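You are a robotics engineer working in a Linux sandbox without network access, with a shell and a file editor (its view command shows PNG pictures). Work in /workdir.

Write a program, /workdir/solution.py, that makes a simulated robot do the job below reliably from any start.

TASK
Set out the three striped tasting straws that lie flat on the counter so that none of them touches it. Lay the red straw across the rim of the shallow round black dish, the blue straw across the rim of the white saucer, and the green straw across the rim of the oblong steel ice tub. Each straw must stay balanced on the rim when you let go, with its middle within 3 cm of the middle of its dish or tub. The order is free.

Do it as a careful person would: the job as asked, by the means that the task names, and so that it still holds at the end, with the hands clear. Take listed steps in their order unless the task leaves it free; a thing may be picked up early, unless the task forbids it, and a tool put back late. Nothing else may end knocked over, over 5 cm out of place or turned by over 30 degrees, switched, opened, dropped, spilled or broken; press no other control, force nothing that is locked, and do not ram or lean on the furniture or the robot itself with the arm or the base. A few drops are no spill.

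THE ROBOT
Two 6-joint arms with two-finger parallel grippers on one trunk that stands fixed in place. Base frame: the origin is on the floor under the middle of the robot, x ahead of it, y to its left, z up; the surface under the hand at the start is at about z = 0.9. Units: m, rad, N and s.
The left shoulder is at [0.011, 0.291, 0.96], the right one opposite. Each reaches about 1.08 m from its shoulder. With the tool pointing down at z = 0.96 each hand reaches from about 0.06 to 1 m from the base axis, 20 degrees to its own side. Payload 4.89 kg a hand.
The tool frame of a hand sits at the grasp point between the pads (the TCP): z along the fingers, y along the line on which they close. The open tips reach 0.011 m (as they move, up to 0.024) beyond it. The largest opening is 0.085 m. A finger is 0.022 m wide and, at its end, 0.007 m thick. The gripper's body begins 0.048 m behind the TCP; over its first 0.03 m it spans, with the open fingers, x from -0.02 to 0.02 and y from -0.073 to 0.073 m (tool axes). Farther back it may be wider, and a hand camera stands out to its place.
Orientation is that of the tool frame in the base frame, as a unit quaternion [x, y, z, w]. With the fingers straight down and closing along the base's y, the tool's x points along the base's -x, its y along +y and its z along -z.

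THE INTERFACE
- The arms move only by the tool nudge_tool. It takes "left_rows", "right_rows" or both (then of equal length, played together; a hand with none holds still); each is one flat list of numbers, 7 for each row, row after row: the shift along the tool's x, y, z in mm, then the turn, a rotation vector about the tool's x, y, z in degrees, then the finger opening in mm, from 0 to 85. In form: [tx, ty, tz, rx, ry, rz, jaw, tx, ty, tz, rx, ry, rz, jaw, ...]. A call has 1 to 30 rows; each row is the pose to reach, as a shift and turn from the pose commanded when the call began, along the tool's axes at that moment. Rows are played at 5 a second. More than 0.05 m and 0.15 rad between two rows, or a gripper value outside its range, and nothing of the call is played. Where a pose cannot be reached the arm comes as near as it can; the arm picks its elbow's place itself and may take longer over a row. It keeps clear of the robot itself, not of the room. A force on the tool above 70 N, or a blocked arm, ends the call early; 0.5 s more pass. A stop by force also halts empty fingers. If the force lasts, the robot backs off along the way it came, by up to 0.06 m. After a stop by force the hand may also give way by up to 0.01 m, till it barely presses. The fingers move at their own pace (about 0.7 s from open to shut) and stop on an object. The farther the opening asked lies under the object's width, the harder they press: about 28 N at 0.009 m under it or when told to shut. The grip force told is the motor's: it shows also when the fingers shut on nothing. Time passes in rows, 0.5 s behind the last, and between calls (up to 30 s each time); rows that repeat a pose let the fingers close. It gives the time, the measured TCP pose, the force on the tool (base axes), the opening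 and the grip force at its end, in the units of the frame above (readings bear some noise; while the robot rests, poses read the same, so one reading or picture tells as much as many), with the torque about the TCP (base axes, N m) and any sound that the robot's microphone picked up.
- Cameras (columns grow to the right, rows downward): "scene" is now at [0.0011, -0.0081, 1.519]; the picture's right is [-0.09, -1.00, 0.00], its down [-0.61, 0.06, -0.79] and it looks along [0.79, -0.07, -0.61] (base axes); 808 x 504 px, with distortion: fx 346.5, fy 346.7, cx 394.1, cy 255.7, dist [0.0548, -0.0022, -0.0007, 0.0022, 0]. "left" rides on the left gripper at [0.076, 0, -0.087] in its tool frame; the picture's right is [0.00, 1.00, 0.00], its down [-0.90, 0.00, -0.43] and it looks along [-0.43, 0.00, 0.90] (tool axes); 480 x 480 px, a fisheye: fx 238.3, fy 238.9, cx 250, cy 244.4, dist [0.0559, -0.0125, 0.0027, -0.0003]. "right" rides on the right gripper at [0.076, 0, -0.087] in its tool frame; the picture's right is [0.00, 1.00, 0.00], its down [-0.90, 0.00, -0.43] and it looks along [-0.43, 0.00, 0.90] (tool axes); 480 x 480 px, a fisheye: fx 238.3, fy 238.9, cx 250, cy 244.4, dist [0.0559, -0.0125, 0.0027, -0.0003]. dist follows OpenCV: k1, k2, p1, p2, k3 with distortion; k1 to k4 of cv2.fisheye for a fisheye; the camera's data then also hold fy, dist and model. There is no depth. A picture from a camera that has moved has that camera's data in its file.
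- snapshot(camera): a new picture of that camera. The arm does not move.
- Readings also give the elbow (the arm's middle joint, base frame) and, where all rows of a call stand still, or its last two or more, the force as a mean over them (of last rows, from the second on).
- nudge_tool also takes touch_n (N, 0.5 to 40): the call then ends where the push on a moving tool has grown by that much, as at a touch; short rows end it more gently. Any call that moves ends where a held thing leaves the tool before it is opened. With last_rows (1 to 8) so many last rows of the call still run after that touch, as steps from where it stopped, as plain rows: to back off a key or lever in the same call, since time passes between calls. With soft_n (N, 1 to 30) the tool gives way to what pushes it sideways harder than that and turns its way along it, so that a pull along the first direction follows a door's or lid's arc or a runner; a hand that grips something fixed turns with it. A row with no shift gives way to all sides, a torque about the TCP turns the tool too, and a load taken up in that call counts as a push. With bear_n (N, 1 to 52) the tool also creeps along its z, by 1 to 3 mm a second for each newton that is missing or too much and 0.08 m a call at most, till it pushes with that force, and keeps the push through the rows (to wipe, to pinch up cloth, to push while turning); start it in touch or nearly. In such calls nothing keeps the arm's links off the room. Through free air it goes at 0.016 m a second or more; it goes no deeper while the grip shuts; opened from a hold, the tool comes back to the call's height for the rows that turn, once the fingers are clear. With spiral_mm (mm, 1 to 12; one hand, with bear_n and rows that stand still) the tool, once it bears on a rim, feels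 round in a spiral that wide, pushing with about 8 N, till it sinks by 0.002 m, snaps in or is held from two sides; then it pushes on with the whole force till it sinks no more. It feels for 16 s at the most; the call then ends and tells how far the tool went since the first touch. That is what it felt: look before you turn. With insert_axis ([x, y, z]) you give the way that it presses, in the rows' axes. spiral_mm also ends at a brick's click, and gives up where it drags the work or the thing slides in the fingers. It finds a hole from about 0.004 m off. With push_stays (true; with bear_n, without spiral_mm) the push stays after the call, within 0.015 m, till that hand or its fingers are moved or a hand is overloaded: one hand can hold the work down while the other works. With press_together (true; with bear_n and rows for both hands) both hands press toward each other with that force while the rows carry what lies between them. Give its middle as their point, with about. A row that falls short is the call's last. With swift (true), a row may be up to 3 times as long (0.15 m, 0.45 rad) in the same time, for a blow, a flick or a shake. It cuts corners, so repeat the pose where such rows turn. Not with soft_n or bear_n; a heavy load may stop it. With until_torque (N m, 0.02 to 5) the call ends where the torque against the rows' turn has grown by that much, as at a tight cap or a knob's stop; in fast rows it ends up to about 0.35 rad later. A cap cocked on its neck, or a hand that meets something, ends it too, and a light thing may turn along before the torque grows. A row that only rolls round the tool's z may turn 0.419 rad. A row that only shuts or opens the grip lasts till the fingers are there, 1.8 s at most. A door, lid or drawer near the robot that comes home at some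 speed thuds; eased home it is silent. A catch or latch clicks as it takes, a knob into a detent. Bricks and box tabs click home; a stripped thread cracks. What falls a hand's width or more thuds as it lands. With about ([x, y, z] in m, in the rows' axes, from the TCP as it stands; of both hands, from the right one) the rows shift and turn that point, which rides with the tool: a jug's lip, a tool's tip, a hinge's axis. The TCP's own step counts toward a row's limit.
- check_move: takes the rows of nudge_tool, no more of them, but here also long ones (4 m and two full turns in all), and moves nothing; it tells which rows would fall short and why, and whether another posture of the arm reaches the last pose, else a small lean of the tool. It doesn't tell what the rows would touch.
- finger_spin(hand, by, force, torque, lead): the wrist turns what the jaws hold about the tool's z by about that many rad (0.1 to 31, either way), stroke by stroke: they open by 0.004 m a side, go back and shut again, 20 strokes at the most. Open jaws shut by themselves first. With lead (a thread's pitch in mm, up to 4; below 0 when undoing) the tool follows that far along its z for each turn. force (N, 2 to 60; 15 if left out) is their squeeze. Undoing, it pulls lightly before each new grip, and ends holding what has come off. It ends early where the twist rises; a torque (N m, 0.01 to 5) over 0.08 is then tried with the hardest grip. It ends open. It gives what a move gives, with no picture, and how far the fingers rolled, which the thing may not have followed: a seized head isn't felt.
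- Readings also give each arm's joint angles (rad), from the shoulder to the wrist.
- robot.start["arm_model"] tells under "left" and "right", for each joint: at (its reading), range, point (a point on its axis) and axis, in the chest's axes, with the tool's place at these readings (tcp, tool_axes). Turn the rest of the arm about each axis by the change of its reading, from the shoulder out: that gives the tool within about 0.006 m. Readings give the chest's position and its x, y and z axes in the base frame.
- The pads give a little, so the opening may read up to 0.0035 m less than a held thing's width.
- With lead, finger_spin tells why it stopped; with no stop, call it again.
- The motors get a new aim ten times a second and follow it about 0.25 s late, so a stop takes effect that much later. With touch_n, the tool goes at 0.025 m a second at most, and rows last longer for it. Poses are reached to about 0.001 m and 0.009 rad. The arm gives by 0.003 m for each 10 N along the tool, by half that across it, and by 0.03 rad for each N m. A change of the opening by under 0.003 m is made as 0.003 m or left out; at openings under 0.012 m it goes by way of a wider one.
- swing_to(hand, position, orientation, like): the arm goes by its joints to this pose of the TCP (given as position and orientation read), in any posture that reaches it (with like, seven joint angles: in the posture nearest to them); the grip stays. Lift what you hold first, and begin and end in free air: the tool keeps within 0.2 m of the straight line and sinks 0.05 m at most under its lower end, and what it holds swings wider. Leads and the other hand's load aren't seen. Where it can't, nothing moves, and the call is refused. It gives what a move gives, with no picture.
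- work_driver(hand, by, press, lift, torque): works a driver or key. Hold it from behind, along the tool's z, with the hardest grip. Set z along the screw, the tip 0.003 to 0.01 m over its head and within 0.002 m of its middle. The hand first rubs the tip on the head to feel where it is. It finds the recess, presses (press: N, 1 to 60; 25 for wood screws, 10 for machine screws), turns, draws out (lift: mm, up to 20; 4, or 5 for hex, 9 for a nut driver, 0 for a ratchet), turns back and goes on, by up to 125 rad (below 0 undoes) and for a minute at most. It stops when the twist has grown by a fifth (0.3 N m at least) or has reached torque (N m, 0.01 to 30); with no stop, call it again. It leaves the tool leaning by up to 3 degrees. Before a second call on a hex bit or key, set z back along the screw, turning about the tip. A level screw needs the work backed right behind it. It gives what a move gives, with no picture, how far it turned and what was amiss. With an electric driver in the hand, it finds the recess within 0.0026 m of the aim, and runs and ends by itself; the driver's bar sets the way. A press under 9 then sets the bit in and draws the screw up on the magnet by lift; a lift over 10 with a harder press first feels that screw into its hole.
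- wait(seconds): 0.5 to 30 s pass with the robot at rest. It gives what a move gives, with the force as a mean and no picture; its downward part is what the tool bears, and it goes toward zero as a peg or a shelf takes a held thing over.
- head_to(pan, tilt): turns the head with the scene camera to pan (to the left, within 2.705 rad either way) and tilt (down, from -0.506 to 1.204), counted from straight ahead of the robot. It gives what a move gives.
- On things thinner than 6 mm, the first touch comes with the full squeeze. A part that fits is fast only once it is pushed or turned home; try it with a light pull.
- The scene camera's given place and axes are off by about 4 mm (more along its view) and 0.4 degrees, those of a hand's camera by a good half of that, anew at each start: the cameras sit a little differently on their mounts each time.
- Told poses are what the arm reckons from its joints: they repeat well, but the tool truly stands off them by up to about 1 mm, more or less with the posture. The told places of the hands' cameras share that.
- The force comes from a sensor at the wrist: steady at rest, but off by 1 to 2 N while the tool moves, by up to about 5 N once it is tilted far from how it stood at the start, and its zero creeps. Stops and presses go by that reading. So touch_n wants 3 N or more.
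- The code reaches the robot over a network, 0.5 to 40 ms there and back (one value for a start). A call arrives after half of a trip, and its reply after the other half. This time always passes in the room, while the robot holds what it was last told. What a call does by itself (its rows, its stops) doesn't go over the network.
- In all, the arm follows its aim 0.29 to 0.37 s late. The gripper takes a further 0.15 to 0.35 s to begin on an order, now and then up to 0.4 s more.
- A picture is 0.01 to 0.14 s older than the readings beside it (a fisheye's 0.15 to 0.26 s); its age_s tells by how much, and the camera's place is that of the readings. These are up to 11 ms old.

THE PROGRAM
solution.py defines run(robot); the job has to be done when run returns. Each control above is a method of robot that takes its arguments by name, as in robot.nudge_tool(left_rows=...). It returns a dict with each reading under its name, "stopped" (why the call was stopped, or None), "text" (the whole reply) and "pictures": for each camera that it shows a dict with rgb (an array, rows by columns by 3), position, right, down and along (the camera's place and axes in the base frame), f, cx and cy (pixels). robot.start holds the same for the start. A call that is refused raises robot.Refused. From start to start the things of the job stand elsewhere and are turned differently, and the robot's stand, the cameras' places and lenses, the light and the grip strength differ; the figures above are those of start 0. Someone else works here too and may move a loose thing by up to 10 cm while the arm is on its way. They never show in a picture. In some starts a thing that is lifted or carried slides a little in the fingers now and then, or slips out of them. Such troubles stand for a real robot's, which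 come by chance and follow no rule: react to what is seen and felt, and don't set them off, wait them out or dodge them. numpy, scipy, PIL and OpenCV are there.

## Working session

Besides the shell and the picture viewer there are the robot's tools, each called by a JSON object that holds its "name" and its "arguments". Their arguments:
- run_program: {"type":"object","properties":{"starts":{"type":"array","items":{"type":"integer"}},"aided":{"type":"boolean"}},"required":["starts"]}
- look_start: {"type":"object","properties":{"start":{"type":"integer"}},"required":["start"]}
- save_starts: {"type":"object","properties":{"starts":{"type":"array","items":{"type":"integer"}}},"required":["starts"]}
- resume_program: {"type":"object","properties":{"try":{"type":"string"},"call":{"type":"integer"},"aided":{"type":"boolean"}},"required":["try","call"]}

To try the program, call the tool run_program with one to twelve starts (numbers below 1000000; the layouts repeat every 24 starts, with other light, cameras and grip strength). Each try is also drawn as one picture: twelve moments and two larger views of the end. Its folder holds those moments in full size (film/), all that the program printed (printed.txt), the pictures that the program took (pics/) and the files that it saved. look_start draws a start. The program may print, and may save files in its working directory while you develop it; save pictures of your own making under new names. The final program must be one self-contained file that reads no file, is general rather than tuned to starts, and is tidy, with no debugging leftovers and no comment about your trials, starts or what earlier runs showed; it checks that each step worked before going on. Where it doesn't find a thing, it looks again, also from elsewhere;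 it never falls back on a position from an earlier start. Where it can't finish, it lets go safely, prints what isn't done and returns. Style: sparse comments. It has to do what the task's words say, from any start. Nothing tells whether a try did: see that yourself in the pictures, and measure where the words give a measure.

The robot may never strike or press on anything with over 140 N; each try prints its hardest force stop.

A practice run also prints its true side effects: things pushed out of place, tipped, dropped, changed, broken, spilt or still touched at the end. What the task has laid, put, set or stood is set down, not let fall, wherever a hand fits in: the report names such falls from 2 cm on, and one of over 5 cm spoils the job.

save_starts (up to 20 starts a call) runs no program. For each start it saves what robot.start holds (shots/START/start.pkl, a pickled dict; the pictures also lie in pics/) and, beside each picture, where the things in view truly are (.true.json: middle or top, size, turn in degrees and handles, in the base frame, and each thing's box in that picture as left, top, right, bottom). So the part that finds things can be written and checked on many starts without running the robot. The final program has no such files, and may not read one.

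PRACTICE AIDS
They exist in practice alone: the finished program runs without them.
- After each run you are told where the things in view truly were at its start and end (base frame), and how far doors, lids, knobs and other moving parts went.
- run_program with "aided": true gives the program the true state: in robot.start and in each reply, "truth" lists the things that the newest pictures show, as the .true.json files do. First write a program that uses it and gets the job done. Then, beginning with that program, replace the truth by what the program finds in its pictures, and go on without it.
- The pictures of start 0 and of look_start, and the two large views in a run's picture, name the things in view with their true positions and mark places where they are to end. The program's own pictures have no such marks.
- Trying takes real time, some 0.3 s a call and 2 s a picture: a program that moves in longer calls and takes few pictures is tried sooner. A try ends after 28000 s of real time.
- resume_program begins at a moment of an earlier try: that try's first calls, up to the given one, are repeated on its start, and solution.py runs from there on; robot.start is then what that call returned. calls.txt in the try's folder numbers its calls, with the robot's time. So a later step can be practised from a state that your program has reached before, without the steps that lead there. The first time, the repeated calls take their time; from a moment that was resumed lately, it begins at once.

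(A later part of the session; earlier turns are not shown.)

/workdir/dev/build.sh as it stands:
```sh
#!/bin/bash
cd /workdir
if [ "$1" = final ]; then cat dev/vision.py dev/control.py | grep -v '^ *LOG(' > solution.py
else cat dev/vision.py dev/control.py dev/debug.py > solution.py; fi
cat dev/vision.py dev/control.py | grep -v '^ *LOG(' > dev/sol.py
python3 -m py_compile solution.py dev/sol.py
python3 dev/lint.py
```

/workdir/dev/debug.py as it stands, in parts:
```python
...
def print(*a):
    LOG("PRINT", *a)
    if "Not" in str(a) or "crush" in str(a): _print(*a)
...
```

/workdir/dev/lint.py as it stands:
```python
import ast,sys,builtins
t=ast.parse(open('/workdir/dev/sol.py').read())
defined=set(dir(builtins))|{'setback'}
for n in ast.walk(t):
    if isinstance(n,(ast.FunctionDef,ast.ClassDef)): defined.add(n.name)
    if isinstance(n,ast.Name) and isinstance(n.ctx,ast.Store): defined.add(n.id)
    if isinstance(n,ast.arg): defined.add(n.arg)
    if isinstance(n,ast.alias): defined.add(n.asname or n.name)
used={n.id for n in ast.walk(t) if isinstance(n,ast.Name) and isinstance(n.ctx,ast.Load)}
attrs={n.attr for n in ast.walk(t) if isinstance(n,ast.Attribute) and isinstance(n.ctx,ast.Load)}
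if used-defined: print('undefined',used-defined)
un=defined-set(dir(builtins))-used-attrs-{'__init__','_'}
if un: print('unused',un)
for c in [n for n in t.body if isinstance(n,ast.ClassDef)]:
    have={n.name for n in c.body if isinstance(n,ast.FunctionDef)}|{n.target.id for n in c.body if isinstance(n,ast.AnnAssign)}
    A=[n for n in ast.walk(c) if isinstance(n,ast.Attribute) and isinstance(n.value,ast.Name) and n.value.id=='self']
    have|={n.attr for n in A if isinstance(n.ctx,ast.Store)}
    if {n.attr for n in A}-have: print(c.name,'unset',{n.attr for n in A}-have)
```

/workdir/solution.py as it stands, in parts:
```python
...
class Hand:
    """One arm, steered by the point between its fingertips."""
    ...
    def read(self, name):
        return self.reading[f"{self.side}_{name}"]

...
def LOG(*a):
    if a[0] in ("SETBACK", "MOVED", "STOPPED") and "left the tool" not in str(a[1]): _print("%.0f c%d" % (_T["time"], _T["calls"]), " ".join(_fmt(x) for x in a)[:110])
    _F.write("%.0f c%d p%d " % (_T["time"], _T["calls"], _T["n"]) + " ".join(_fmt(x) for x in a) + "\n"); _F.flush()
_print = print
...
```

{"name": "run_program", "arguments": {"starts": [4,11,13,14,18,19,38,101,222,343], "aided": true}}

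```text
start 4: the program ran to its end; ended at 365 s after 189 calls; force stops 0; side effects: glass of straws straw9 broken; glass of straws straw9 is still touched; picture: runs/032_start4/film.png
truly, at the start (base frame, m): paper straw middle [0.548, -0.149, 0.903], turned -90.0 degrees; rimming dish middle [0.798, 0.077, 0.913], turned -66.0 degrees; paper straw middle [0.608, -0.09, 0.903], turned -90.0 degrees; saucer middle [0.75, -0.128, 0.91], turned 107.0 degrees; paper straw middle [0.492, 0.104, 0.903], turned -90.0 degrees; ice tub middle [0.591, 0.223, 0.925], turned -60.0 degrees; ice cube middle [0.552, 0.251, 0.917], turned -61.0 degrees; ice cube middle [0.574, 0.213, 0.917], turned -50.0 degrees; ice cube middle [0.587, 0.271, 0.917], turned -52.0 degrees; ice cube middle [0.608, 0.233, 0.917], turned -57.0 degrees; ice cube middle [0.595, 0.175, 0.917], turned -74.0 degrees; ice cube middle [0.63, 0.195, 0.917], turned -73.0 degrees; sugar sachet middle [0.72, 0.265, 0.939]; sweetener sachet middle [0.728, 0.265, 0.94]; sugar sachet middle [0.719, 0.312, 0.936]; sugar sachet middle [0.727, 0.312, 0.936]
truly, at the end (base frame, m): paper straw middle [0.548, -0.149, 0.903], turned -90.0 degrees; rimming dish middle [0.798, 0.077, 0.913], turned -66.0 degrees; paper straw middle [0.608, -0.09, 0.903], turned -90.0 degrees; saucer middle [0.75, -0.128, 0.91], turned 107.0 degrees; paper straw middle [0.492, 0.104, 0.903], turned -90.0 degrees; ice tub middle [0.591, 0.223, 0.925], turned -60.0 degrees; top counter drawer middle [0.647, -0.031, 0.761], slid to 0.0 (shut 0.0, open 0.4); sponge middle [0.61, -0.4, 0.916]; ice cube middle [0.595, 0.175, 0.917], turned -74.0 degrees; ice cube middle [0.63, 0.195, 0.917], turned -73.0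 degrees; ice cube middle [0.574, 0.213, 0.917], turned -50.0 degrees; stemless glass middle [0.566, 0.87, 0.959], turned -43.0 degrees; stemless glass middle [0.642, 0.702, 0.959], turned 67.0 degrees; stemless glass middle [0.64, 0.61, 0.959], turned -58.0 degrees; stemless glass middle [0.638, 0.787, 0.959], turned -168.0 degrees; ice cube middle [0.608, 0.233, 0.917], turned -57.0 degrees
truly, parts that move: kitchen scale tare button slides from 0 (shut) to 2 (open) mm: -0 at the start, -0 to -0 on the way, -0 at the end; top counter drawer slides from 0 (shut) to 400 (open) mm: 0 at the start, 0 to 0 on the way, 0 at the end
held 9/9; asked 4.90..5.37; force 4.2..31.3

start 11: the program ran to its end; ended at 1319 s after 687 calls; force stops 0; side effects: glass of straws straw9 broken; glass of straws straw9 is still touched; picture: runs/032_start11/film.png
truly, at the start (base frame, m): paper straw middle [0.484, -0.117, 0.903], turned -90.0 degrees; rimming dish middle [0.831, 0.069, 0.913], turned -163.0 degrees; paper straw middle [0.512, -0.132, 0.903], turned -90.0 degrees; saucer middle [0.757, -0.261, 0.91], turned 134.0 degrees; paper straw middle [0.592, -0.268, 0.903], turned -90.0 degrees; ice tub middle [0.523, 0.143, 0.925], turned 153.0 degrees; sponge middle [0.61, -0.45, 0.916]; ice cube middle [0.475, 0.145, 0.917], turned 141.0 degrees; ice cube middle [0.514, 0.125, 0.917], turned 156.0 degrees; ice cube middle [0.493, 0.181, 0.917], turned 139.0 degrees; ice cube middle [0.532, 0.161, 0.917], turned 163.0 degrees; ice cube middle [0.553, 0.105, 0.917], turned 161.0 degrees; ice cube middle [0.571, 0.141, 0.917], turned 153.0 degrees; kitchen scale tare button middle [0.764, -0.565, 0.919], slid to -0.0 (shut 0.0, open 0.002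); coaster middle [0.6, -0.63, 0.909], turned -70.0 degrees; coaster middle [0.6, -0.63, 0.903], turned -90.0 degrees
truly, at the end (base frame, m): paper straw middle [0.491, -0.117, 0.903], turned -91.0 degrees; rimming dish middle [0.831, 0.069, 0.913], turned -163.0 degrees; paper straw middle [0.512, -0.132, 0.903], turned -90.0 degrees; saucer middle [0.757, -0.261, 0.91], turned 134.0 degrees; paper straw middle [0.592, -0.268, 0.903], turned -90.0 degrees; ice tub middle [0.523, 0.143, 0.925], turned 153.0 degrees; top counter drawer middle [0.647, -0.081, 0.761], slid to 0.0 (shut 0.0, open 0.4); ice cube middle [0.553, 0.105, 0.917], turned 161.0 degrees; ice cube middle [0.514, 0.125, 0.917], turned 156.0 degrees; ice cube middle [0.475, 0.145, 0.917], turned 141.0 degrees; ice cube middle [0.571, 0.141, 0.917], turned 153.0 degrees; ice cube middle [0.532, 0.161, 0.917], turned 163.0 degrees; ice cube middle [0.493, 0.181, 0.917], turned 139.0 degrees; stemless glass middle [0.566, 0.82, 0.959], turned -43.0 degrees; sponge middle [0.61, -0.45, 0.916]; stemless glass middle [0.638, 0.737, 0.959], turned -168.0 degrees
truly, parts that move: kitchen scale tare button slides from 0 (shut) to 2 (open) mm: -0 at the start, -0 to -0 on the way, -0 at the end; top counter drawer slides from 0 (shut) to 400 (open) mm: 0 at the start, 0 to 0 on the way, 0 at the end
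held 41/41; asked 4.90..5.30; force 2.6..18.4

start 13: the program ran to its end; ended at 106 s after 54 calls; force stops 0; side effects: glass of straws straw9 broken; glass of straws straw9 is still touched; picture: runs/032_start13/film.png
truly, at the start (base frame, m): paper straw middle [0.504, -0.057, 0.903], turned -90.0 degrees; rimming dish middle [0.777, -0.008, 0.913], turned -22.0 degrees; paper straw middle [0.626, -0.036, 0.903], turned -90.0 degrees; saucer middle [0.682, -0.288, 0.91], turned -179.0 degrees; paper straw middle [0.525, -0.246, 0.903], turned -90.0 degrees; ice tub middle [0.576, 0.179, 0.925], turned 7.0 degrees; sponge middle [0.61, -0.5, 0.916]; ice cube middle [0.535, 0.154, 0.917], turned 7.0 degrees; ice cube middle [0.53, 0.194, 0.917], turned 15.0 degrees; ice cube middle [0.578, 0.159, 0.917], turned 17.0 degrees; ice cube middle [0.574, 0.199, 0.917], turned 10.0 degrees; ice cube middle [0.622, 0.164, 0.917], turned -7.0 degrees; ice cube middle [0.617, 0.204, 0.917], turned -6.0 degrees; kitchen scale tare button middle [0.764, -0.615, 0.919], slid to -0.0 (shut 0.0, open 0.002); sugar sachet middle [0.72, 0.165, 0.939]; sweetener sachet middle [0.728, 0.165, 0.94]
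truly, at the end (base frame, m): paper straw middle [0.503, -0.057, 0.903], turned -90.0 degrees; rimming dish middle [0.777, -0.008, 0.913], turned -22.0 degrees; paper straw middle [0.626, -0.036, 0.903], turned -90.0 degrees; saucer middle [0.682, -0.288, 0.91], turned -179.0 degrees; paper straw middle [0.525, -0.246, 0.903], turned -90.0 degrees; ice tub middle [0.576, 0.179, 0.925], turned 7.0 degrees; ice cube middle [0.535, 0.154, 0.917], turned 7.0 degrees; top counter drawer middle [0.647, -0.131, 0.761], slid to 0.0 (shut 0.0, open 0.4); ice cube middle [0.578, 0.159, 0.917], turned 17.0 degrees; ice cube middle [0.622, 0.164, 0.917], turned -7.0 degrees; ice cube middle [0.53, 0.194, 0.917], turned 15.0 degrees; ice cube middle [0.574, 0.199, 0.917], turned 10.0 degrees; ice cube middle [0.617, 0.204, 0.917], turned -6.0 degrees; sugar sachet middle [0.72, 0.165, 0.939]; sweetener sachet middle [0.728, 0.165, 0.94]; stemless glass middle [0.566, 0.77, 0.959], turned -43.0 degrees
truly, parts that move: kitchen scale tare button slides from 0 (shut) to 2 (open) mm: -0 at the start, -0 to -0 on the way, -0 at the end; top counter drawer slides from 0 (shut) to 400 (open) mm: 0 at the start, 0 to 0 on the way, 0 at the end
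held 2/2; asked 4.90..5.17; force 4.2..25.6

start 14: the program ran to its end; ended at 910 s after 453 calls; force stops 0; side effects: glass of straws straw9 broken; glass of straws straw9 is still touched; picture: runs/032_start14/film.png
truly, at the start (base frame, m): paper straw middle [0.492, 0.082, 0.903], turned -90.0 degrees; rimming dish middle [0.854, 0.116, 0.913], turned 165.0 degrees; paper straw middle [0.553, 0.031, 0.903], turned -90.0 degrees; saucer middle [0.768, -0.152, 0.91], turned -109.0 degrees; paper straw middle [0.638, -0.214, 0.903], turned -90.0 degrees; ice tub middle [0.591, 0.229, 0.925], turned -174.0 degrees; ice cube middle [0.545, 0.244, 0.917], turned 172.0 degrees; ice cube middle [0.549, 0.205, 0.917], turned 173.0 degrees; ice cube middle [0.589, 0.249, 0.917], turned -164.0 degrees; ice cube middle [0.593, 0.209, 0.917], turned -171.0 degrees; ice cube middle [0.633, 0.253, 0.917], turned -174.0 degrees; ice cube middle [0.637, 0.213, 0.917], turned -166.0 degrees; sponge middle [0.61, -0.4, 0.916]; sugar sachet middle [0.72, 0.265, 0.939]; sweetener sachet middle [0.728, 0.265, 0.94]; sugar sachet middle [0.719, 0.312, 0.936]
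truly, at the end (base frame, m): paper straw middle [0.492, 0.082, 0.903], turned -90.0 degrees; rimming dish middle [0.854, 0.116, 0.913], turned 165.0 degrees; paper straw middle [0.553, 0.031, 0.903], turned -90.0 degrees; saucer middle [0.768, -0.152, 0.91], turned -109.0 degrees; paper straw middle [0.638, -0.214, 0.903], turned -90.0 degrees; ice tub middle [0.591, 0.229, 0.925], turned -174.0 degrees; ice cube middle [0.549, 0.205, 0.917], turned 173.0 degrees; ice cube middle [0.593, 0.209, 0.917], turned -171.0 degrees; ice cube middle [0.545, 0.244, 0.917], turned 172.0 degrees; ice cube middle [0.589, 0.249, 0.917], turned -164.0 degrees; ice cube middle [0.637, 0.213, 0.917], turned -166.0 degrees; ice cube middle [0.633, 0.253, 0.917], turned -174.0 degrees; top counter drawer middle [0.647, -0.031, 0.761], slid to 0.0 (shut 0.0, open 0.4); sugar sachet middle [0.72, 0.265, 0.939]; sweetener sachet middle [0.728, 0.265, 0.94]; sugar sachet middle [0.719, 0.312, 0.936]
truly, parts that move: kitchen scale tare button slides from 0 (shut) to 2 (open) mm: -0 at the start, -0 to -0 on the way, -0 at the end; top counter drawer slides from 0 (shut) to 400 (open) mm: 0 at the start, 0 to 0 on the way, 0 at the end
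held 21/21; asked 4.83..5.10; force 3.7..24.7

start 18: the program ran to its end; ended at 172 s after 84 calls; force stops 0; side effects: glass of straws straw9 broken; glass of straws straw9 is still touched; picture: runs/032_start18/film.png
truly, at the start (base frame, m): paper straw middle [0.462, -0.006, 0.903], turned -90.0 degrees; rimming dish middle [0.705, 0.006, 0.913], turned -83.0 degrees; paper straw middle [0.529, 0.023, 0.903], turned -90.0 degrees; saucer middle [0.601, -0.236, 0.91], turned 16.0 degrees; paper straw middle [0.437, -0.161, 0.903], turned -90.0 degrees; ice tub middle [0.469, 0.247, 0.925], turned -90.0 degrees; ice cube middle [0.489, 0.203, 0.917], turned -103.0 degrees; ice cube middle [0.489, 0.247, 0.917], turned -87.0 degrees; ice cube middle [0.449, 0.203, 0.917], turned -104.0 degrees; sugar sachet middle [0.67, 0.215, 0.939]; ice cube middle [0.449, 0.247, 0.917], turned -80.0 degrees; sweetener sachet middle [0.678, 0.215, 0.94]; ice cube middle [0.489, 0.291, 0.917], turned -82.0 degrees; sugar sachet middle [0.669, 0.262, 0.936]; ice cube middle [0.449, 0.291, 0.917], turned -90.0 degrees; sugar sachet middle [0.678, 0.262, 0.936]
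truly, at the end (base frame, m): paper straw middle [0.461, -0.006, 0.903], turned -90.0 degrees; rimming dish middle [0.705, 0.006, 0.913], turned -83.0 degrees; paper straw middle [0.529, 0.023, 0.903], turned -90.0 degrees; saucer middle [0.601, -0.236, 0.91], turned 16.0 degrees; paper straw middle [0.437, -0.161, 0.903], turned -90.0 degrees; ice tub middle [0.469, 0.247, 0.925], turned -90.0 degrees; ice cube middle [0.449, 0.203, 0.917], turned -104.0 degrees; ice cube middle [0.489, 0.203, 0.917], turned -103.0 degrees; top counter drawer middle [0.597, -0.081, 0.761], slid to 0.0 (shut 0.0, open 0.4); ice cube middle [0.449, 0.247, 0.917], turned -80.0 degrees; ice cube middle [0.489, 0.247, 0.917], turned -87.0 degrees; ice cube middle [0.449, 0.291, 0.917], turned -90.0 degrees; ice cube middle [0.489, 0.291, 0.917], turned -82.0 degrees; sugar sachet middle [0.67, 0.215, 0.939]; sweetener sachet middle [0.678, 0.215, 0.94]; stemless glass middle [0.516, 0.82, 0.959], turned -43.0 degrees
truly, parts that move: kitchen scale tare button slides from 0 (shut) to 2 (open) mm: -0 at the start, -0 to -0 on the way, -0 at the end; top counter drawer slides from 0 (shut) to 400 (open) mm: 0 at the start, 0 to 0 on the way, 0 at the end
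held 4/4; asked 4.83..5.30; force 4.2..28.3

start 19: the program ran to its end; ended at 125 s after 65 calls; force stops 0; side effects: glass of straws straw9 broken; glass of straws straw9 is still touched; picture: runs/032_start19/film.png
truly, at the start (base frame, m): paper straw middle [0.517, -0.167, 0.903], turned -90.0 degrees; rimming dish middle [0.809, 0.003, 0.913], turned 145.0 degrees; paper straw middle [0.487, -0.088, 0.903], turned -90.0 degrees; saucer middle [0.679, -0.25, 0.91], turned 48.0 degrees; paper straw middle [0.555, 0.059, 0.903], turned -90.0 degrees; ice tub middle [0.491, 0.258, 0.925], turned 131.0 degrees; ice cube middle [0.505, 0.212, 0.917], turned 139.0 degrees; ice cube middle [0.535, 0.238, 0.917], turned 131.0 degrees; ice cube middle [0.476, 0.245, 0.917], turned 134.0 degrees; ice cube middle [0.506, 0.271, 0.917], turned 142.0 degrees; sugar sachet middle [0.67, 0.215, 0.939]; sweetener sachet middle [0.678, 0.215, 0.94]; ice cube middle [0.447, 0.278, 0.917], turned 119.0 degrees; ice cube middle [0.477, 0.304, 0.917], turned 117.0 degrees; sugar sachet middle [0.669, 0.262, 0.936]; sugar sachet middle [0.678, 0.262, 0.936]
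truly, at the end (base frame, m): paper straw middle [0.516, -0.167, 0.903], turned -90.0 degrees; rimming dish middle [0.809, 0.003, 0.913], turned 145.0 degrees; paper straw middle [0.487, -0.088, 0.903], turned -90.0 degrees; saucer middle [0.679, -0.25, 0.91], turned 48.0 degrees; paper straw middle [0.555, 0.059, 0.903], turned -90.0 degrees; ice tub middle [0.491, 0.258, 0.925], turned 131.0 degrees; top counter drawer middle [0.597, -0.081, 0.761], slid to 0.0 (shut 0.0, open 0.4); sponge middle [0.56, -0.45, 0.916]; stemless glass middle [0.516, 0.82, 0.959], turned -43.0 degrees; stemless glass middle [0.593, 0.651, 0.959], turned 67.0 degrees; stemless glass middle [0.588, 0.737, 0.959], turned -168.0 degrees; stemless glass middle [0.59, 0.56, 0.959], turned -58.0 degrees; stemless glass middle [0.6, 0.832, 0.959], turned 4.0 degrees; ice cube middle [0.505, 0.212, 0.917], turned 139.0 degrees; stemless glass middle [0.595, 0.473, 0.959], turned 177.0 degrees; stemless glass middle [0.676, 0.654, 0.959], turned 114.0 degrees
truly, parts that move: top counter drawer slides from 0 (shut) to 400 (open) mm: 0 at the start, 0 to 0 on the way, 0 at the end; kitchen scale tare button slides from 0 (shut) to 2 (open) mm: -0 at the start, -0 to -0 on the way, -0 at the end
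held 2/2; asked 4.77..4.97; force 4.7..27.5

start 38: the program ran to its end; ended at 1172 s after 597 calls; force stops 0; side effects: glass of straws straw9 broken; glass of straws straw9 is still touched; picture: runs/032_start38/film.png
truly, at the start (base frame, m): paper straw middle [0.492, 0.082, 0.903], turned -90.0 degrees; rimming dish middle [0.854, 0.116, 0.913], turned 165.0 degrees; paper straw middle [0.553, 0.031, 0.903], turned -90.0 degrees; saucer middle [0.768, -0.152, 0.91], turned -109.0 degrees; paper straw middle [0.638, -0.214, 0.903], turned -90.0 degrees; ice tub middle [0.591, 0.229, 0.925], turned -174.0 degrees; ice cube middle [0.545, 0.244, 0.917], turned 172.0 degrees; ice cube middle [0.589, 0.249, 0.917], turned -164.0 degrees; ice cube middle [0.549, 0.205, 0.917], turned 173.0 degrees; ice cube middle [0.593, 0.209, 0.917], turned -171.0 degrees; ice cube middle [0.633, 0.253, 0.917], turned -174.0 degrees; ice cube middle [0.637, 0.213, 0.917], turned -166.0 degrees; sugar sachet middle [0.72, 0.265, 0.939]; sweetener sachet middle [0.728, 0.265, 0.94]; sugar sachet middle [0.719, 0.312, 0.936]; sugar sachet middle [0.728, 0.312, 0.936]
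truly, at the end (base frame, m): paper straw middle [0.49, 0.082, 0.903], turned -90.0 degrees; rimming dish middle [0.854, 0.116, 0.913], turned 165.0 degrees; paper straw middle [0.553, 0.031, 0.903], turned -90.0 degrees; saucer middle [0.768, -0.152, 0.91], turned -109.0 degrees; paper straw middle [0.638, -0.214, 0.903], turned -90.0 degrees; ice tub middle [0.591, 0.229, 0.925], turned -174.0 degrees; ice cube middle [0.549, 0.205, 0.917], turned 173.0 degrees; ice cube middle [0.593, 0.209, 0.917], turned -171.0 degrees; ice cube middle [0.545, 0.244, 0.917], turned 172.0 degrees; ice cube middle [0.589, 0.249, 0.917], turned -164.0 degrees; ice cube middle [0.637, 0.213, 0.917], turned -166.0 degrees; ice cube middle [0.633, 0.253, 0.917], turned -174.0 degrees; top counter drawer middle [0.647, -0.031, 0.761], slid to 0.0 (shut 0.0, open 0.4); sugar sachet middle [0.72, 0.265, 0.939]; sweetener sachet middle [0.728, 0.265, 0.94]; sugar sachet middle [0.719, 0.312, 0.936]
truly, parts that move: kitchen scale tare button slides from 0 (shut) to 2 (open) mm: -0 at the start, -0 to -0 on the way, -0 at the end; top counter drawer slides from 0 (shut) to 400 (open) mm: 0 at the start, 0 to 0 on the way, 0 at the end
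held 41/41; asked 4.90..5.43; force 3.7..34.6

start 101: the program ran to its end; ended at 2145 s after 1086 calls; force stops 0; side effects: glass of straws straw9 broken; picture: runs/032_start101/film.png
truly, at the start (base frame, m): paper straw middle [0.62, -0.066, 0.903], turned -90.0 degrees; rimming dish middle [0.868, -0.062, 0.913], turned -79.0 degrees; paper straw middle [0.498, -0.121, 0.903], turned -90.0 degrees; saucer middle [0.866, -0.266, 0.91], turned -149.0 degrees; paper straw middle [0.648, -0.302, 0.903], turned -90.0 degrees; ice tub middle [0.515, 0.163, 0.925], turned 101.0 degrees; ice cube middle [0.504, 0.116, 0.917], turned 109.0 degrees; ice cube middle [0.495, 0.159, 0.917], turned 105.0 degrees; ice cube middle [0.543, 0.124, 0.917], turned 101.0 degrees; ice cube middle [0.535, 0.167, 0.917], turned 112.0 degrees; ice cube middle [0.487, 0.202, 0.917], turned 89.0 degrees; ice cube middle [0.526, 0.21, 0.917], turned 87.0 degrees; sugar sachet middle [0.72, 0.165, 0.939]; sponge middle [0.61, -0.5, 0.916]; sweetener sachet middle [0.728, 0.165, 0.94]; sugar sachet middle [0.719, 0.212, 0.936]
truly, at the end (base frame, m): paper straw middle [0.615, -0.066, 0.903], turned -90.0 degrees; rimming dish middle [0.868, -0.062, 0.913], turned -79.0 degrees; paper straw middle [0.498, -0.121, 0.903], turned -90.0 degrees; saucer middle [0.866, -0.266, 0.91], turned -149.0 degrees; paper straw middle [0.648, -0.302, 0.903], turned -90.0 degrees; ice tub middle [0.515, 0.163, 0.925], turned 101.0 degrees; top counter drawer middle [0.647, -0.131, 0.761], slid to 0.0 (shut 0.0, open 0.4); ice cube middle [0.543, 0.124, 0.917], turned 101.0 degrees; ice cube middle [0.504, 0.116, 0.917], turned 109.0 degrees; ice cube middle [0.535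, 0.167, 0.917], turned 112.0 degrees; sugar sachet middle [0.72, 0.165, 0.939]; ice cube middle [0.495, 0.159, 0.917], turned 105.0 degrees; sweetener sachet middle [0.728, 0.165, 0.94]; ice cube middle [0.526, 0.21, 0.917], turned 87.0 degrees; sweetener sachet middle [0.793, 0.165, 0.949]; sugar sachet middle [0.719, 0.212, 0.936]
truly, parts that move: kitchen scale tare button slides from 0 (shut) to 2 (open) mm: -0 at the start, -0 to -0 on the way, -0 at the end; top counter drawer slides from 0 (shut) to 400 (open) mm: 0 at the start, 0 to 0 on the way, 0 at the end
held 42/45; asked 4.57..5.10; force 3.6..7.6

start 222: the program ran to its end; ended at 1652 s after 845 calls; force stops 0; side effects: none; picture: runs/032_start222/film.png
truly, at the start (base frame, m): paper straw middle [0.498, -0.128, 0.903], turned -90.0 degrees; rimming dish middle [0.851, -0.009, 0.913], turned -88.0 degrees; paper straw middle [0.577, -0.131, 0.903], turned -90.0 degrees; saucer middle [0.808, -0.319, 0.91], turned -69.0 degrees; paper straw middle [0.631, -0.118, 0.903], turned -90.0 degrees; ice tub middle [0.58, 0.108, 0.925], turned 71.0 degrees; ice cube middle [0.561, 0.114, 0.917], turned 75.0 degrees; ice cube middle [0.547, 0.073, 0.917], turned 80.0 degrees; ice cube middle [0.599, 0.102, 0.917], turned 82.0 degrees; ice cube middle [0.575, 0.156, 0.917], turned 59.0 degrees; ice cube middle [0.585, 0.06, 0.917], turned 71.0 degrees; ice cube middle [0.613, 0.143, 0.917], turned 58.0 degrees; sugar sachet middle [0.72, 0.165, 0.939]; sweetener sachet middle [0.728, 0.165, 0.94]; sugar sachet middle [0.719, 0.212, 0.936]; sugar sachet middle [0.728, 0.212, 0.936]
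truly, at the end (base frame, m): paper straw middle [0.499, -0.128, 0.903], turned -90.0 degrees; rimming dish middle [0.851, -0.009, 0.913], turned -88.0 degrees; paper straw middle [0.577, -0.131, 0.903], turned -90.0 degrees; saucer middle [0.808, -0.319, 0.91], turned -69.0 degrees; paper straw middle [0.631, -0.118, 0.903], turned -90.0 degrees; ice tub middle [0.58, 0.108, 0.925], turned 71.0 degrees; ice cube middle [0.547, 0.073, 0.917], turned 80.0 degrees; ice cube middle [0.585, 0.06, 0.917], turned 71.0 degrees; top counter drawer middle [0.647, -0.131, 0.761], slid to 0.0 (shut 0.0, open 0.4); ice cube middle [0.561, 0.114, 0.917], turned 75.0 degrees; ice cube middle [0.599, 0.102, 0.917], turned 82.0 degrees; ice cube middle [0.575, 0.156, 0.917], turned 59.0 degrees; ice cube middle [0.613, 0.143, 0.917], turned 58.0 degrees; stemless glass middle [0.566, 0.77, 0.959], turned -43.0 degrees; sugar sachet middle [0.72, 0.165, 0.939]; stemless glass middle [0.638, 0.687, 0.959], turned -168.0 degrees
truly, parts that move: top counter drawer slides from 0 (shut) to 400 (open) mm: 0 at the start, 0 to 0 on the way, 0 at the end
held 45/45; asked 4.97..5.23; force 3.3..4.4

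start 343: the program ran to its end; ended at 606 s after 301 calls; force stops 0; side effects: glass of straws straw8 broken; glass of straws straw8 is still touched; picture: runs/032_start343/film.png
truly, at the start (base frame, m): paper straw middle [0.486, -0.103, 0.903], turned -90.0 degrees; rimming dish middle [0.755, 0.025, 0.913], turned -110.0 degrees; paper straw middle [0.567, -0.107, 0.903], turned -90.0 degrees; saucer middle [0.932, -0.203, 0.91], turned 142.0 degrees; paper straw middle [0.602, -0.139, 0.903], turned -90.0 degrees; ice tub middle [0.535, 0.272, 0.925], turned 147.0 degrees; ice cube middle [0.524, 0.255, 0.917], turned 150.0 degrees; ice cube middle [0.561, 0.231, 0.917], turned 155.0 degrees; ice cube middle [0.487, 0.279, 0.917], turned 135.0 degrees; ice cube middle [0.546, 0.289, 0.917], turned 157.0 degrees; ice cube middle [0.583, 0.265, 0.917], turned 147.0 degrees; sponge middle [0.61, -0.4, 0.916]; ice cube middle [0.509, 0.313, 0.917], turned 133.0 degrees; sugar sachet middle [0.72, 0.265, 0.939]; sweetener sachet middle [0.728, 0.265, 0.94]; sugar sachet middle [0.719, 0.312, 0.936]
truly, at the end (base frame, m): paper straw middle [0.486, -0.103, 0.903], turned -90.0 degrees; rimming dish middle [0.755, 0.025, 0.913], turned -110.0 degrees; paper straw middle [0.567, -0.107, 0.903], turned -90.0 degrees; paper straw middle [0.602, -0.139, 0.903], turned -90.0 degrees; ice tub middle [0.535, 0.272, 0.925], turned 147.0 degrees; top counter drawer middle [0.647, -0.031, 0.761], slid to 0.0 (shut 0.0, open 0.4); sponge middle [0.61, -0.4, 0.916]; ice cube middle [0.561, 0.231, 0.917], turned 155.0 degrees; ice cube middle [0.524, 0.255, 0.917], turned 150.0 degrees; stemless glass middle [0.566, 0.87, 0.959], turned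 -43.0 degrees; stemless glass middle [0.643, 0.701, 0.959], turned 67.0 degrees; ice cube middle [0.583, 0.265, 0.917], turned 147.0 degrees; stemless glass middle [0.64, 0.61, 0.959], turned -58.0 degrees; stemless glass middle [0.638, 0.787, 0.959], turned -168.0 degrees; ice cube middle [0.487, 0.279, 0.917], turned 135.0 degrees; ice cube middle [0.546, 0.289, 0.917], turned 157.0 degrees
truly, parts that move: kitchen scale tare button slides from 0 (shut) to 2 (open) mm: -0 at the start, -0 to -0 on the way, -0 at the end; top counter drawer slides from 0 (shut) to 400 (open) mm: 0 at the start, 0 to 0 on the way, 0 at the end
held 15/15; asked 4.97..5.17; force 5.1..37.7
```

```bash
cd /workdir && cat > dev/gr.py <<'EOF'
import glob, sys, numpy as np
rows = []
for d in sorted(glob.glob(f"runs/{sys.argv[1]}_*")):
    seq = [l.split() for l in open(d + "/log.txt") if " gripped " in l]
    seq = [(float(x[4]), 1000 * float(x[6]), float(x[7]), float(x[5]), x[1]) for x in seq]
    rows += [s[:3] for s in seq]
    bad = [i for i, s in enumerate(seq) if s[2] > 12 or s[1] < 4.7]
    if bad:
        i = bad[0]
        print(d[14:], seq[i][4], " ".join("%.2f:%.1f/%.0f" % s[:3] for s in seq[max(i - 5, 0):i + 2]), "push %.1f" % seq[i - 1][3])
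r = np.array(rows)
for c in np.unique(r[:, 0])[::-1]:
    m = r[:, 0] == c
    print("%.2f n=%d hold=%d crush=%d" % (c, m.sum(), ((r[m, 2] > 2.5) & (r[m, 2] < 12)).sum(), (r[m, 2] > 12).sum()))
EOF
python3 dev/gr.py 032; tail -4 runs/032_start13/calls.txt | cut -c1-200
```

```text
101 c310 5.30:5.9/0 5.23:5.9/0 5.17:5.9/0 5.10:5.9/0 5.03:5.9/0 4.97:4.0/2 4.90:4.0/6 push 1.0
11 c687 5.23:6.1/0 5.17:6.1/0 5.10:6.1/0 5.03:5.7/0 4.97:5.7/0 4.90:3.4/18 push 1.4
13 c54 5.23:5.9/0 5.17:5.9/0 5.10:5.9/0 5.03:5.9/0 4.97:5.6/0 4.90:3.1/26 push -0.1
14 c453 5.17:6.1/0 5.10:6.1/0 5.03:6.1/0 4.97:6.1/0 4.90:5.7/0 4.83:3.4/25 push -0.3
18 c84 5.17:6.0/0 5.10:6.0/0 5.03:6.0/0 4.97:6.0/0 4.90:5.6/0 4.83:2.4/28 push 0.6
19 c65 5.10:5.9/0 5.03:5.9/0 4.97:5.9/0 4.90:5.9/0 4.83:5.5/0 4.77:3.1/28 push 0.3
343 c301 5.30:5.9/0 5.23:5.9/0 5.17:5.9/0 5.10:5.9/0 5.03:5.9/0 4.97:2.5/38 push -0.3
38 c597 5.23:5.4/0 5.17:6.1/0 5.10:6.1/0 5.03:6.1/0 4.97:5.4/0 4.90:3.1/35 push 0.6
4 c189 5.23:5.9/0 5.17:5.9/0 5.10:5.9/0 5.03:5.9/0 4.97:5.6/0 4.90:2.5/31 push 0.1
5.50 n=225 hold=0 crush=0
5.43 n=225 hold=1 crush=0
5.37 n=224 hold=1 crush=0
5.30 n=223 hold=12 crush=0
5.23 n=211 hold=32 crush=0
5.17 n=179 hold=14 crush=0
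5.10 n=165 hold=27 crush=0
5.03 n=138 hold=69 crush=0
4.97 n=69 hold=42 crush=1
4.90 n=26 hold=2 crush=4
4.83 n=20 hold=3 crush=2
4.77 n=15 hold=4 crush=1
4.70 n=10 hold=2 crush=0
4.63 n=8 hold=3 crush=0
4.57 n=5 hold=2 crush=0
4.50 n=3 hold=0 crush=0
51 99.9 s nudge_tool
52 102.0 s nudge_tool
53 104.1 s nudge_tool
54 106.4 s nudge_tool
```

```bash
cd /workdir && cat > dev/exp_profile.py <<'EOF'

def _grip(self):
    def jaw(*js):
        self.jaw = js[-1]; self.reading = self.robot.nudge_tool(right_rows=[v for j in js for v in (0, 0, 0, 0, 0, 0, float(j))])
        return self.width, self.read("grasp_force")
    c = 5.05
    jaw(*[5.5] * 5)
    profiles = {"from%g" % o: ([o] * 5, [c] * 5) for o in (8.5, 9, 9.5, 10, 10.5, 11, 11.5, 12, 12.5, 13, 13.5, 14)}
    profiles["one"] = ([14], [c])
    profiles["two"] = ([14] * 2, [c] * 2)
    for n in (2, 3, 4, 6, 10, 20):
        profiles["ramp%d" % n] = ([14] * 5, list(np.linspace(14, c, n + 1)[1:]) + [c] * 4)
    profiles["via7"] = ([14] * 5, [7] * 4 + [c] * 5)
    profiles["via6"] = ([14] * 5, [6] * 4 + [c] * 5)
    profiles["from7"] = ([7] * 5, [c] * 5)
    for name, (op, cl) in profiles.items():
        seq = []
        for n in range(9):
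            jaw(*op); w, f = jaw(*cl)
            if f > 1 and len(cl) < 5: w, f = jaw(c, c, c)
            seq.append("%.0f%s" % (w * 10, "/%.0f" % f if f > 1 else ""))
            if f > 12 or w < 4.6:
                LOG("PROFILE", name, *seq); _print("crushed", name); raise SystemExit
        LOG("PROFILE", name, *seq)
    jaw(*[14] * 5)
    raise SystemExit
Hand.grip = _grip
EOF
dev/build.sh && cat dev/exp_profile.py >> solution.py && python3 -m py_compile solution.py
```

```text
(no output)
```

{"name": "run_program", "arguments": {"starts": [13,18,101,14], "aided": true}}

```text
start 13: the program ran to its end; ended at 967 s after 436 calls; force stops 0; side effects: none; picture: runs/033_start13/film.png
truly, at the start (base frame, m): paper straw middle [0.504, -0.057, 0.903], turned -90.0 degrees; rimming dish middle [0.777, -0.008, 0.913], turned -22.0 degrees; paper straw middle [0.626, -0.036, 0.903], turned -90.0 degrees; saucer middle [0.682, -0.288, 0.91], turned -179.0 degrees; paper straw middle [0.525, -0.246, 0.903], turned -90.0 degrees; ice tub middle [0.576, 0.179, 0.925], turned 7.0 degrees; sponge middle [0.61, -0.5, 0.916]; ice cube middle [0.535, 0.154, 0.917], turned 7.0 degrees; ice cube middle [0.53, 0.194, 0.917], turned 15.0 degrees; ice cube middle [0.578, 0.159, 0.917], turned 17.0 degrees; ice cube middle [0.574, 0.199, 0.917], turned 10.0 degrees; ice cube middle [0.622, 0.164, 0.917], turned -7.0 degrees; ice cube middle [0.617, 0.204, 0.917], turned -6.0 degrees; kitchen scale tare button middle [0.764, -0.615, 0.919], slid to -0.0 (shut 0.0, open 0.002); sugar sachet middle [0.72, 0.165, 0.939]; sweetener sachet middle [0.728, 0.165, 0.94]
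truly, at the end (base frame, m): paper straw middle [0.505, -0.057, 0.903], turned -90.0 degrees; rimming dish middle [0.777, -0.008, 0.913], turned -22.0 degrees; paper straw middle [0.626, -0.036, 0.903], turned -90.0 degrees; saucer middle [0.682, -0.288, 0.91], turned -179.0 degrees; paper straw middle [0.525, -0.246, 0.903], turned -90.0 degrees; ice tub middle [0.576, 0.179, 0.925], turned 7.0 degrees; ice cube middle [0.535, 0.154, 0.917], turned 7.0 degrees; top counter drawer middle [0.647, -0.131, 0.761], slid to 0.0 (shut 0.0, open 0.4); ice cube middle [0.578, 0.159, 0.917], turned 17.0 degrees; ice cube middle [0.622, 0.164, 0.917], turned -7.0 degrees; ice cube middle [0.53, 0.194, 0.917], turned 15.0 degrees; ice cube middle [0.574, 0.199, 0.917], turned 10.0 degrees; ice cube middle [0.617, 0.204, 0.917], turned -6.0 degrees; sugar sachet middle [0.72, 0.165, 0.939]; sweetener sachet middle [0.728, 0.165, 0.94]; stemless glass middle [0.566, 0.77, 0.959], turned -43.0 degrees
truly, parts that move: kitchen scale tare button slides from 0 (shut) to 2 (open) mm: -0 at the start, -0 to -0 on the way, -0 at the end; top counter drawer slides from 0 (shut) to 400 (open) mm: 0 at the start, 0 to 0 on the way, 0 at the end

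start 18: the program ran to its end; ended at 970 s after 434 calls; force stops 0; side effects: none; picture: runs/033_start18/film.png
truly, at the start (base frame, m): paper straw middle [0.462, -0.006, 0.903], turned -90.0 degrees; rimming dish middle [0.705, 0.006, 0.913], turned -83.0 degrees; paper straw middle [0.529, 0.023, 0.903], turned -90.0 degrees; saucer middle [0.601, -0.236, 0.91], turned 16.0 degrees; paper straw middle [0.437, -0.161, 0.903], turned -90.0 degrees; ice tub middle [0.469, 0.247, 0.925], turned -90.0 degrees; ice cube middle [0.489, 0.203, 0.917], turned -103.0 degrees; ice cube middle [0.489, 0.247, 0.917], turned -87.0 degrees; ice cube middle [0.449, 0.203, 0.917], turned -104.0 degrees; sugar sachet middle [0.67, 0.215, 0.939]; ice cube middle [0.449, 0.247, 0.917], turned -80.0 degrees; sweetener sachet middle [0.678, 0.215, 0.94]; ice cube middle [0.489, 0.291, 0.917], turned -82.0 degrees; sugar sachet middle [0.669, 0.262, 0.936]; ice cube middle [0.449, 0.291, 0.917], turned -90.0 degrees; sugar sachet middle [0.678, 0.262, 0.936]
truly, at the end (base frame, m): paper straw middle [0.462, -0.006, 0.903], turned -90.0 degrees; rimming dish middle [0.705, 0.006, 0.913], turned -83.0 degrees; paper straw middle [0.529, 0.023, 0.903], turned -90.0 degrees; saucer middle [0.601, -0.236, 0.91], turned 16.0 degrees; paper straw middle [0.437, -0.161, 0.903], turned -90.0 degrees; ice tub middle [0.469, 0.247, 0.925], turned -90.0 degrees; ice cube middle [0.449, 0.203, 0.917], turned -104.0 degrees; ice cube middle [0.489, 0.203, 0.917], turned -103.0 degrees; top counter drawer middle [0.597, -0.081, 0.761], slid to 0.0 (shut 0.0, open 0.4); ice cube middle [0.449, 0.247, 0.917], turned -80.0 degrees; ice cube middle [0.489, 0.247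, 0.917], turned -87.0 degrees; ice cube middle [0.449, 0.291, 0.917], turned -90.0 degrees; ice cube middle [0.489, 0.291, 0.917], turned -82.0 degrees; sugar sachet middle [0.67, 0.215, 0.939]; sweetener sachet middle [0.678, 0.215, 0.94]; stemless glass middle [0.516, 0.82, 0.959], turned -43.0 degrees
truly, parts that move: kitchen scale tare button slides from 0 (shut) to 2 (open) mm: -0 at the start, -0 to -0 on the way, -0 at the end; top counter drawer slides from 0 (shut) to 400 (open) mm: 0 at the start, 0 to 0 on the way, 0 at the end

start 101: the program ran to its end; ended at 951 s after 441 calls; force stops 0; side effects: none; picture: runs/033_start101/film.png
truly, at the start (base frame, m): paper straw middle [0.62, -0.066, 0.903], turned -90.0 degrees; rimming dish middle [0.868, -0.062, 0.913], turned -79.0 degrees; paper straw middle [0.498, -0.121, 0.903], turned -90.0 degrees; saucer middle [0.866, -0.266, 0.91], turned -149.0 degrees; paper straw middle [0.648, -0.302, 0.903], turned -90.0 degrees; ice tub middle [0.515, 0.163, 0.925], turned 101.0 degrees; ice cube middle [0.504, 0.116, 0.917], turned 109.0 degrees; ice cube middle [0.495, 0.159, 0.917], turned 105.0 degrees; ice cube middle [0.543, 0.124, 0.917], turned 101.0 degrees; ice cube middle [0.535, 0.167, 0.917], turned 112.0 degrees; ice cube middle [0.487, 0.202, 0.917], turned 89.0 degrees; ice cube middle [0.526, 0.21, 0.917], turned 87.0 degrees; sugar sachet middle [0.72, 0.165, 0.939]; sponge middle [0.61, -0.5, 0.916]; sweetener sachet middle [0.728, 0.165, 0.94]; sugar sachet middle [0.719, 0.212, 0.936]
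truly, at the end (base frame, m): paper straw middle [0.62, -0.066, 0.903], turned -90.0 degrees; rimming dish middle [0.868, -0.062, 0.913], turned -79.0 degrees; paper straw middle [0.498, -0.121, 0.903], turned -90.0 degrees; saucer middle [0.866, -0.266, 0.91], turned -149.0 degrees; paper straw middle [0.648, -0.302, 0.903], turned -90.0 degrees; ice tub middle [0.515, 0.163, 0.925], turned 101.0 degrees; top counter drawer middle [0.647, -0.131, 0.761], slid to 0.0 (shut 0.0, open 0.4); ice cube middle [0.543, 0.124, 0.917], turned 101.0 degrees; ice cube middle [0.504, 0.116, 0.917], turned 109.0 degrees; ice cube middle [0.535, 0.167, 0.917], turned 112.0 degrees; sugar sachet middle [0.72, 0.165, 0.939]; sweetener sachet middle [0.728, 0.165, 0.94]; ice cube middle [0.495, 0.159, 0.917], turned 105.0 degrees; sweetener sachet middle [0.793, 0.165, 0.949]; ice cube middle [0.526, 0.21, 0.917], turned 87.0 degrees; sugar sachet middle [0.719, 0.212, 0.936]
truly, parts that move: kitchen scale tare button slides from 0 (shut) to 2 (open) mm: -0 at the start, -0 to -0 on the way, -0 at the end; top counter drawer slides from 0 (shut) to 400 (open) mm: 0 at the start, 0 to 0 on the way, 0 at the end

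start 14: the program ran to its end; ended at 966 s after 444 calls; force stops 0; side effects: none; picture: runs/033_start14/film.png
truly, at the start (base frame, m): paper straw middle [0.492, 0.082, 0.903], turned -90.0 degrees; rimming dish middle [0.854, 0.116, 0.913], turned 165.0 degrees; paper straw middle [0.553, 0.031, 0.903], turned -90.0 degrees; saucer middle [0.768, -0.152, 0.91], turned -109.0 degrees; paper straw middle [0.638, -0.214, 0.903], turned -90.0 degrees; ice tub middle [0.591, 0.229, 0.925], turned -174.0 degrees; ice cube middle [0.545, 0.244, 0.917], turned 172.0 degrees; ice cube middle [0.549, 0.205, 0.917], turned 173.0 degrees; ice cube middle [0.589, 0.249, 0.917], turned -164.0 degrees; ice cube middle [0.593, 0.209, 0.917], turned -171.0 degrees; ice cube middle [0.633, 0.253, 0.917], turned -174.0 degrees; ice cube middle [0.637, 0.213, 0.917], turned -166.0 degrees; sponge middle [0.61, -0.4, 0.916]; sugar sachet middle [0.72, 0.265, 0.939]; sweetener sachet middle [0.728, 0.265, 0.94]; sugar sachet middle [0.719, 0.312, 0.936]
truly, at the end (base frame, m): paper straw middle [0.492, 0.082, 0.903], turned -90.0 degrees; rimming dish middle [0.854, 0.116, 0.913], turned 165.0 degrees; paper straw middle [0.553, 0.031, 0.903], turned -90.0 degrees; saucer middle [0.768, -0.152, 0.91], turned -109.0 degrees; paper straw middle [0.638, -0.214, 0.903], turned -90.0 degrees; ice tub middle [0.591, 0.229, 0.925], turned -174.0 degrees; ice cube middle [0.549, 0.205, 0.917], turned 173.0 degrees; ice cube middle [0.593, 0.209, 0.917], turned -171.0 degrees; ice cube middle [0.545, 0.244, 0.917], turned 172.0 degrees; ice cube middle [0.589, 0.249, 0.917], turned -164.0 degrees; ice cube middle [0.637, 0.213, 0.917], turned -166.0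 degrees; ice cube middle [0.633, 0.253, 0.917], turned -174.0 degrees; top counter drawer middle [0.647, -0.031, 0.761], slid to 0.0 (shut 0.0, open 0.4); sugar sachet middle [0.72, 0.265, 0.939]; sweetener sachet middle [0.728, 0.265, 0.94]; sugar sachet middle [0.719, 0.312, 0.936]
truly, parts that move: kitchen scale tare button slides from 0 (shut) to 2 (open) mm: -0 at the start, -0 to -0 on the way, -0 at the end; top counter drawer slides from 0 (shut) to 400 (open) mm: 0 at the start, 0 to 0 on the way, 0 at the end
```

```bash
cd /workdir && for d in runs/033_*; do echo "== $d"; grep PROFILE $d/log.txt | cut -d' ' -f5- | tr '\n' '|'; echo; done
```

```text
== runs/033_start101
from8.5 59 53/7 53/5 53/5 59 56 59 59 53/6|from9 53/5 56 53/5 56 53/5 56 53/6 56 56/3|from9.5 53/5 53/6 53/4 53/4 53/4 53/5 56 53/5 56/3|from10 59 53/5 53/6 59 56 53/6 53/7 56/3 53/6|from10.5 59 59 59 59 53/7 59 59 59 59|from11 53/7 59 59 59 59 53/7 59 59 59|from11.5 59 53/7 59 59 59 53/7 59 59 59|from12 53/7 59 59 59 53/7 59 59 59 53/7|from12.5 59 59 59 53/7 59 59 59 53/8 59|from13 59 59 53/7 59 59 59 53/7 59 59|from13.5 59 53/7 59 59 59 59 59 53/7 59|from14 59 59 59 59 53/6 59 59 59 59|one 53/7 59 59 59 59 53/6 59 59 59|two 59 53/7 59 59 59 59 53/7 59 59|ramp2 53/6 53/5 56 53/4 59 53/6 53/5 53/4 53/6|ramp3 53/5 53/7 53/5 59 53/6 59 59 59 53/6|ramp4 59 53/4 59 56/1 53/5 53/5 56 53/7 53/6|ramp6 53/4 53/6 59 53/4 53/6 56 53/5 56/3 56|ramp10 63 63 53/4 69 56/2 56 63 53/6 63|ramp20 59 53/6 59 53/5 59 56/2 59 56/1 63|via7 56 59 56/1 59 59 59 59 59 59|via6 59 63 69 56/1 59 59 59 59 59|from7 59 59 59 59 59 59 59 59 59|
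== runs/033_start13
from8.5 59 56 53/4 53/4 53/5 56/2 53/4 53/4 53/3|from9 53/5 56/2 53/5 53/4 53/4 56 56/1 53/4 56/3|from9.5 56/2 56/2 53/4 53/4 53/4 53/4 56 56 56/2|from10 53/4 53/4 53/5 53/4 56 53/4 53/4 56/3 53/4|from10.5 59 59 59 59 59 56 56/1 59 59|from11 59 59 59 56 56 59 59 59 59|from11.5 59 56 56 59 59 59 59 59 56|from12 56 59 59 59 59 59 56 56 59|from12.5 59 59 59 56 56 56 59 59 59|from13 59 56 56 56/1 59 59 59 59 56|from13.5 56 59 59 59 59 56 56 59 59|from14 59 59 56 56 59 59 59 59 56|one 56 59 59 59 59 56 56 59 59|two 59 59 56 56 59 59 59 59 56|ramp2 53/4 53/5 56/2 56/1 56/2 56/2 56/3 53/4 56|ramp3 53/3 53/4 59 53/4 59 53/5 53/4 53/4 59|ramp4 59 56/2 56/2 53/5 53/4 53/4 56/2 56/1 53/5|ramp6 53/5 56/2 56 56 56 56 56 53/4 56|ramp10 59 56/2 64 64 67 59 64 64 56/2|ramp20 64 56/2 64 56/1 56/3 59 53/4 56/3 56/3|via7 53/4 53/4 56 56 53/4 56 56 53/4 53/4|via6 59 59 59 59 56 56 59 59 59|from7 59 59 59 59 59 59 59 59 59|
== runs/033_start14
from8.5 53/5 53/5 53/4 53/4 53/4 53/5 53/4 53/4 53/5|from9 53/4 57/2 57 57/2 53/5 57/3 57/1 53/4 57/3|from9.5 53/4 57/2 57 53/4 53/4 53/4 57 57/2 53/4|from10 57/3 53/4 53/4 57/2 53/4 57 57/2 57 61|from10.5 57 57 61 61 61 53/4 61 61 61|from11 53/4 61 61 61 53/4 61 61 61 53/5|from11.5 61 61 61 61 53/4 61 61 61 61|from12 53/4 61 61 61 61 53/5 61 61 61|from12.5 61 53/4 61 61 61 61 53/4 61 61|from13 61 61 53/4 61 61 61 61 53/5 61|from13.5 61 61 61 53/5 61 61 61 61 53/4|from14 61 61 61 61 53/5 61 61 61 61|one 53/5 61 61 61 61 53/5 61 61 61|two 61 53/4 61 61 61 61 53/4 61 61|ramp2 53/4 57/2 57/3 57/2 57 53/3 53/4 57/3 53/4|ramp3 61 61 53/4 53/4 61 61 57/1 61 61|ramp4 53/4 53/4 53/4 57 57/1 53/5 53/4 57 57/2|ramp6 57/1 53/4 57/2 57/1 57 57 57/2 53/4 61|ramp10 53/4 57 57/2 61 57/3 61 65 65 53/4|ramp20 57 53/4 53/4 53/3 53/4 53/4 53/3 57 61|via7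 65 53/4 61 61 61 61 61 61 61|via6 65 57 57/1 61 61 61 61 61 61|from7 61 61 61 61 61 61 61 61 61|
== runs/033_start18
from8.5 60 56/1 52/4 52/5 60 60 52/6 56/1 52/5|from9 52/6 52/6 56/1 52/5 56 56/1 52/4 52/5 56/2|from9.5 52/4 52/5 52/5 52/3 52/3 52/5 56/2 52/4 52/5|from10 52/3 52/4 52/4 56 56 56/2 52/5 56/1 52/5|from10.5 60 60 60 56 56/1 60 60 60 56|from11 56 60 60 60 56 56 60 60 60|from11.5 56 56 60 60 60 56 56 60 60|from12 60 56 56 60 60 60 56 56/1 60|from12.5 60 60 56 56 60 60 60 56 56|from13 60 60 60 56 56 60 60 60 56|from13.5 56 60 60 60 56 56 60 60 60|from14 56 56 60 60 60 56 56 60 60|one 60 56 56 60 60 60 56 56 60|two 60 60 56 56 60 60 60 56 56|ramp2 52/4 56/2 52/4 52/5 52/5 52/4 56/1 52/4 52/5|ramp3 52/4 56/1 56/1 52/5 52/4 60 52/5 56/1 52/5|ramp4 52/4 52/5 52/4 52/5 52/4 52/5 52/4 52/5 52/5|ramp6 52/4 52/5 52/4 56/1 52/4 52/4 56/2 56 52/6|ramp10 60 56/2 56 64 60 60 52/3 64 68|ramp20 52/5 52/4 52/3 52/4 56 52/5 64 56 68|via7 52/3 56/1 52/5 52/5 52/5 52/5 52/5 60 60|via6 60 60 60 60 60 64 60 56 60|from7 60 60 60 60 60 60 60 60 60|
```

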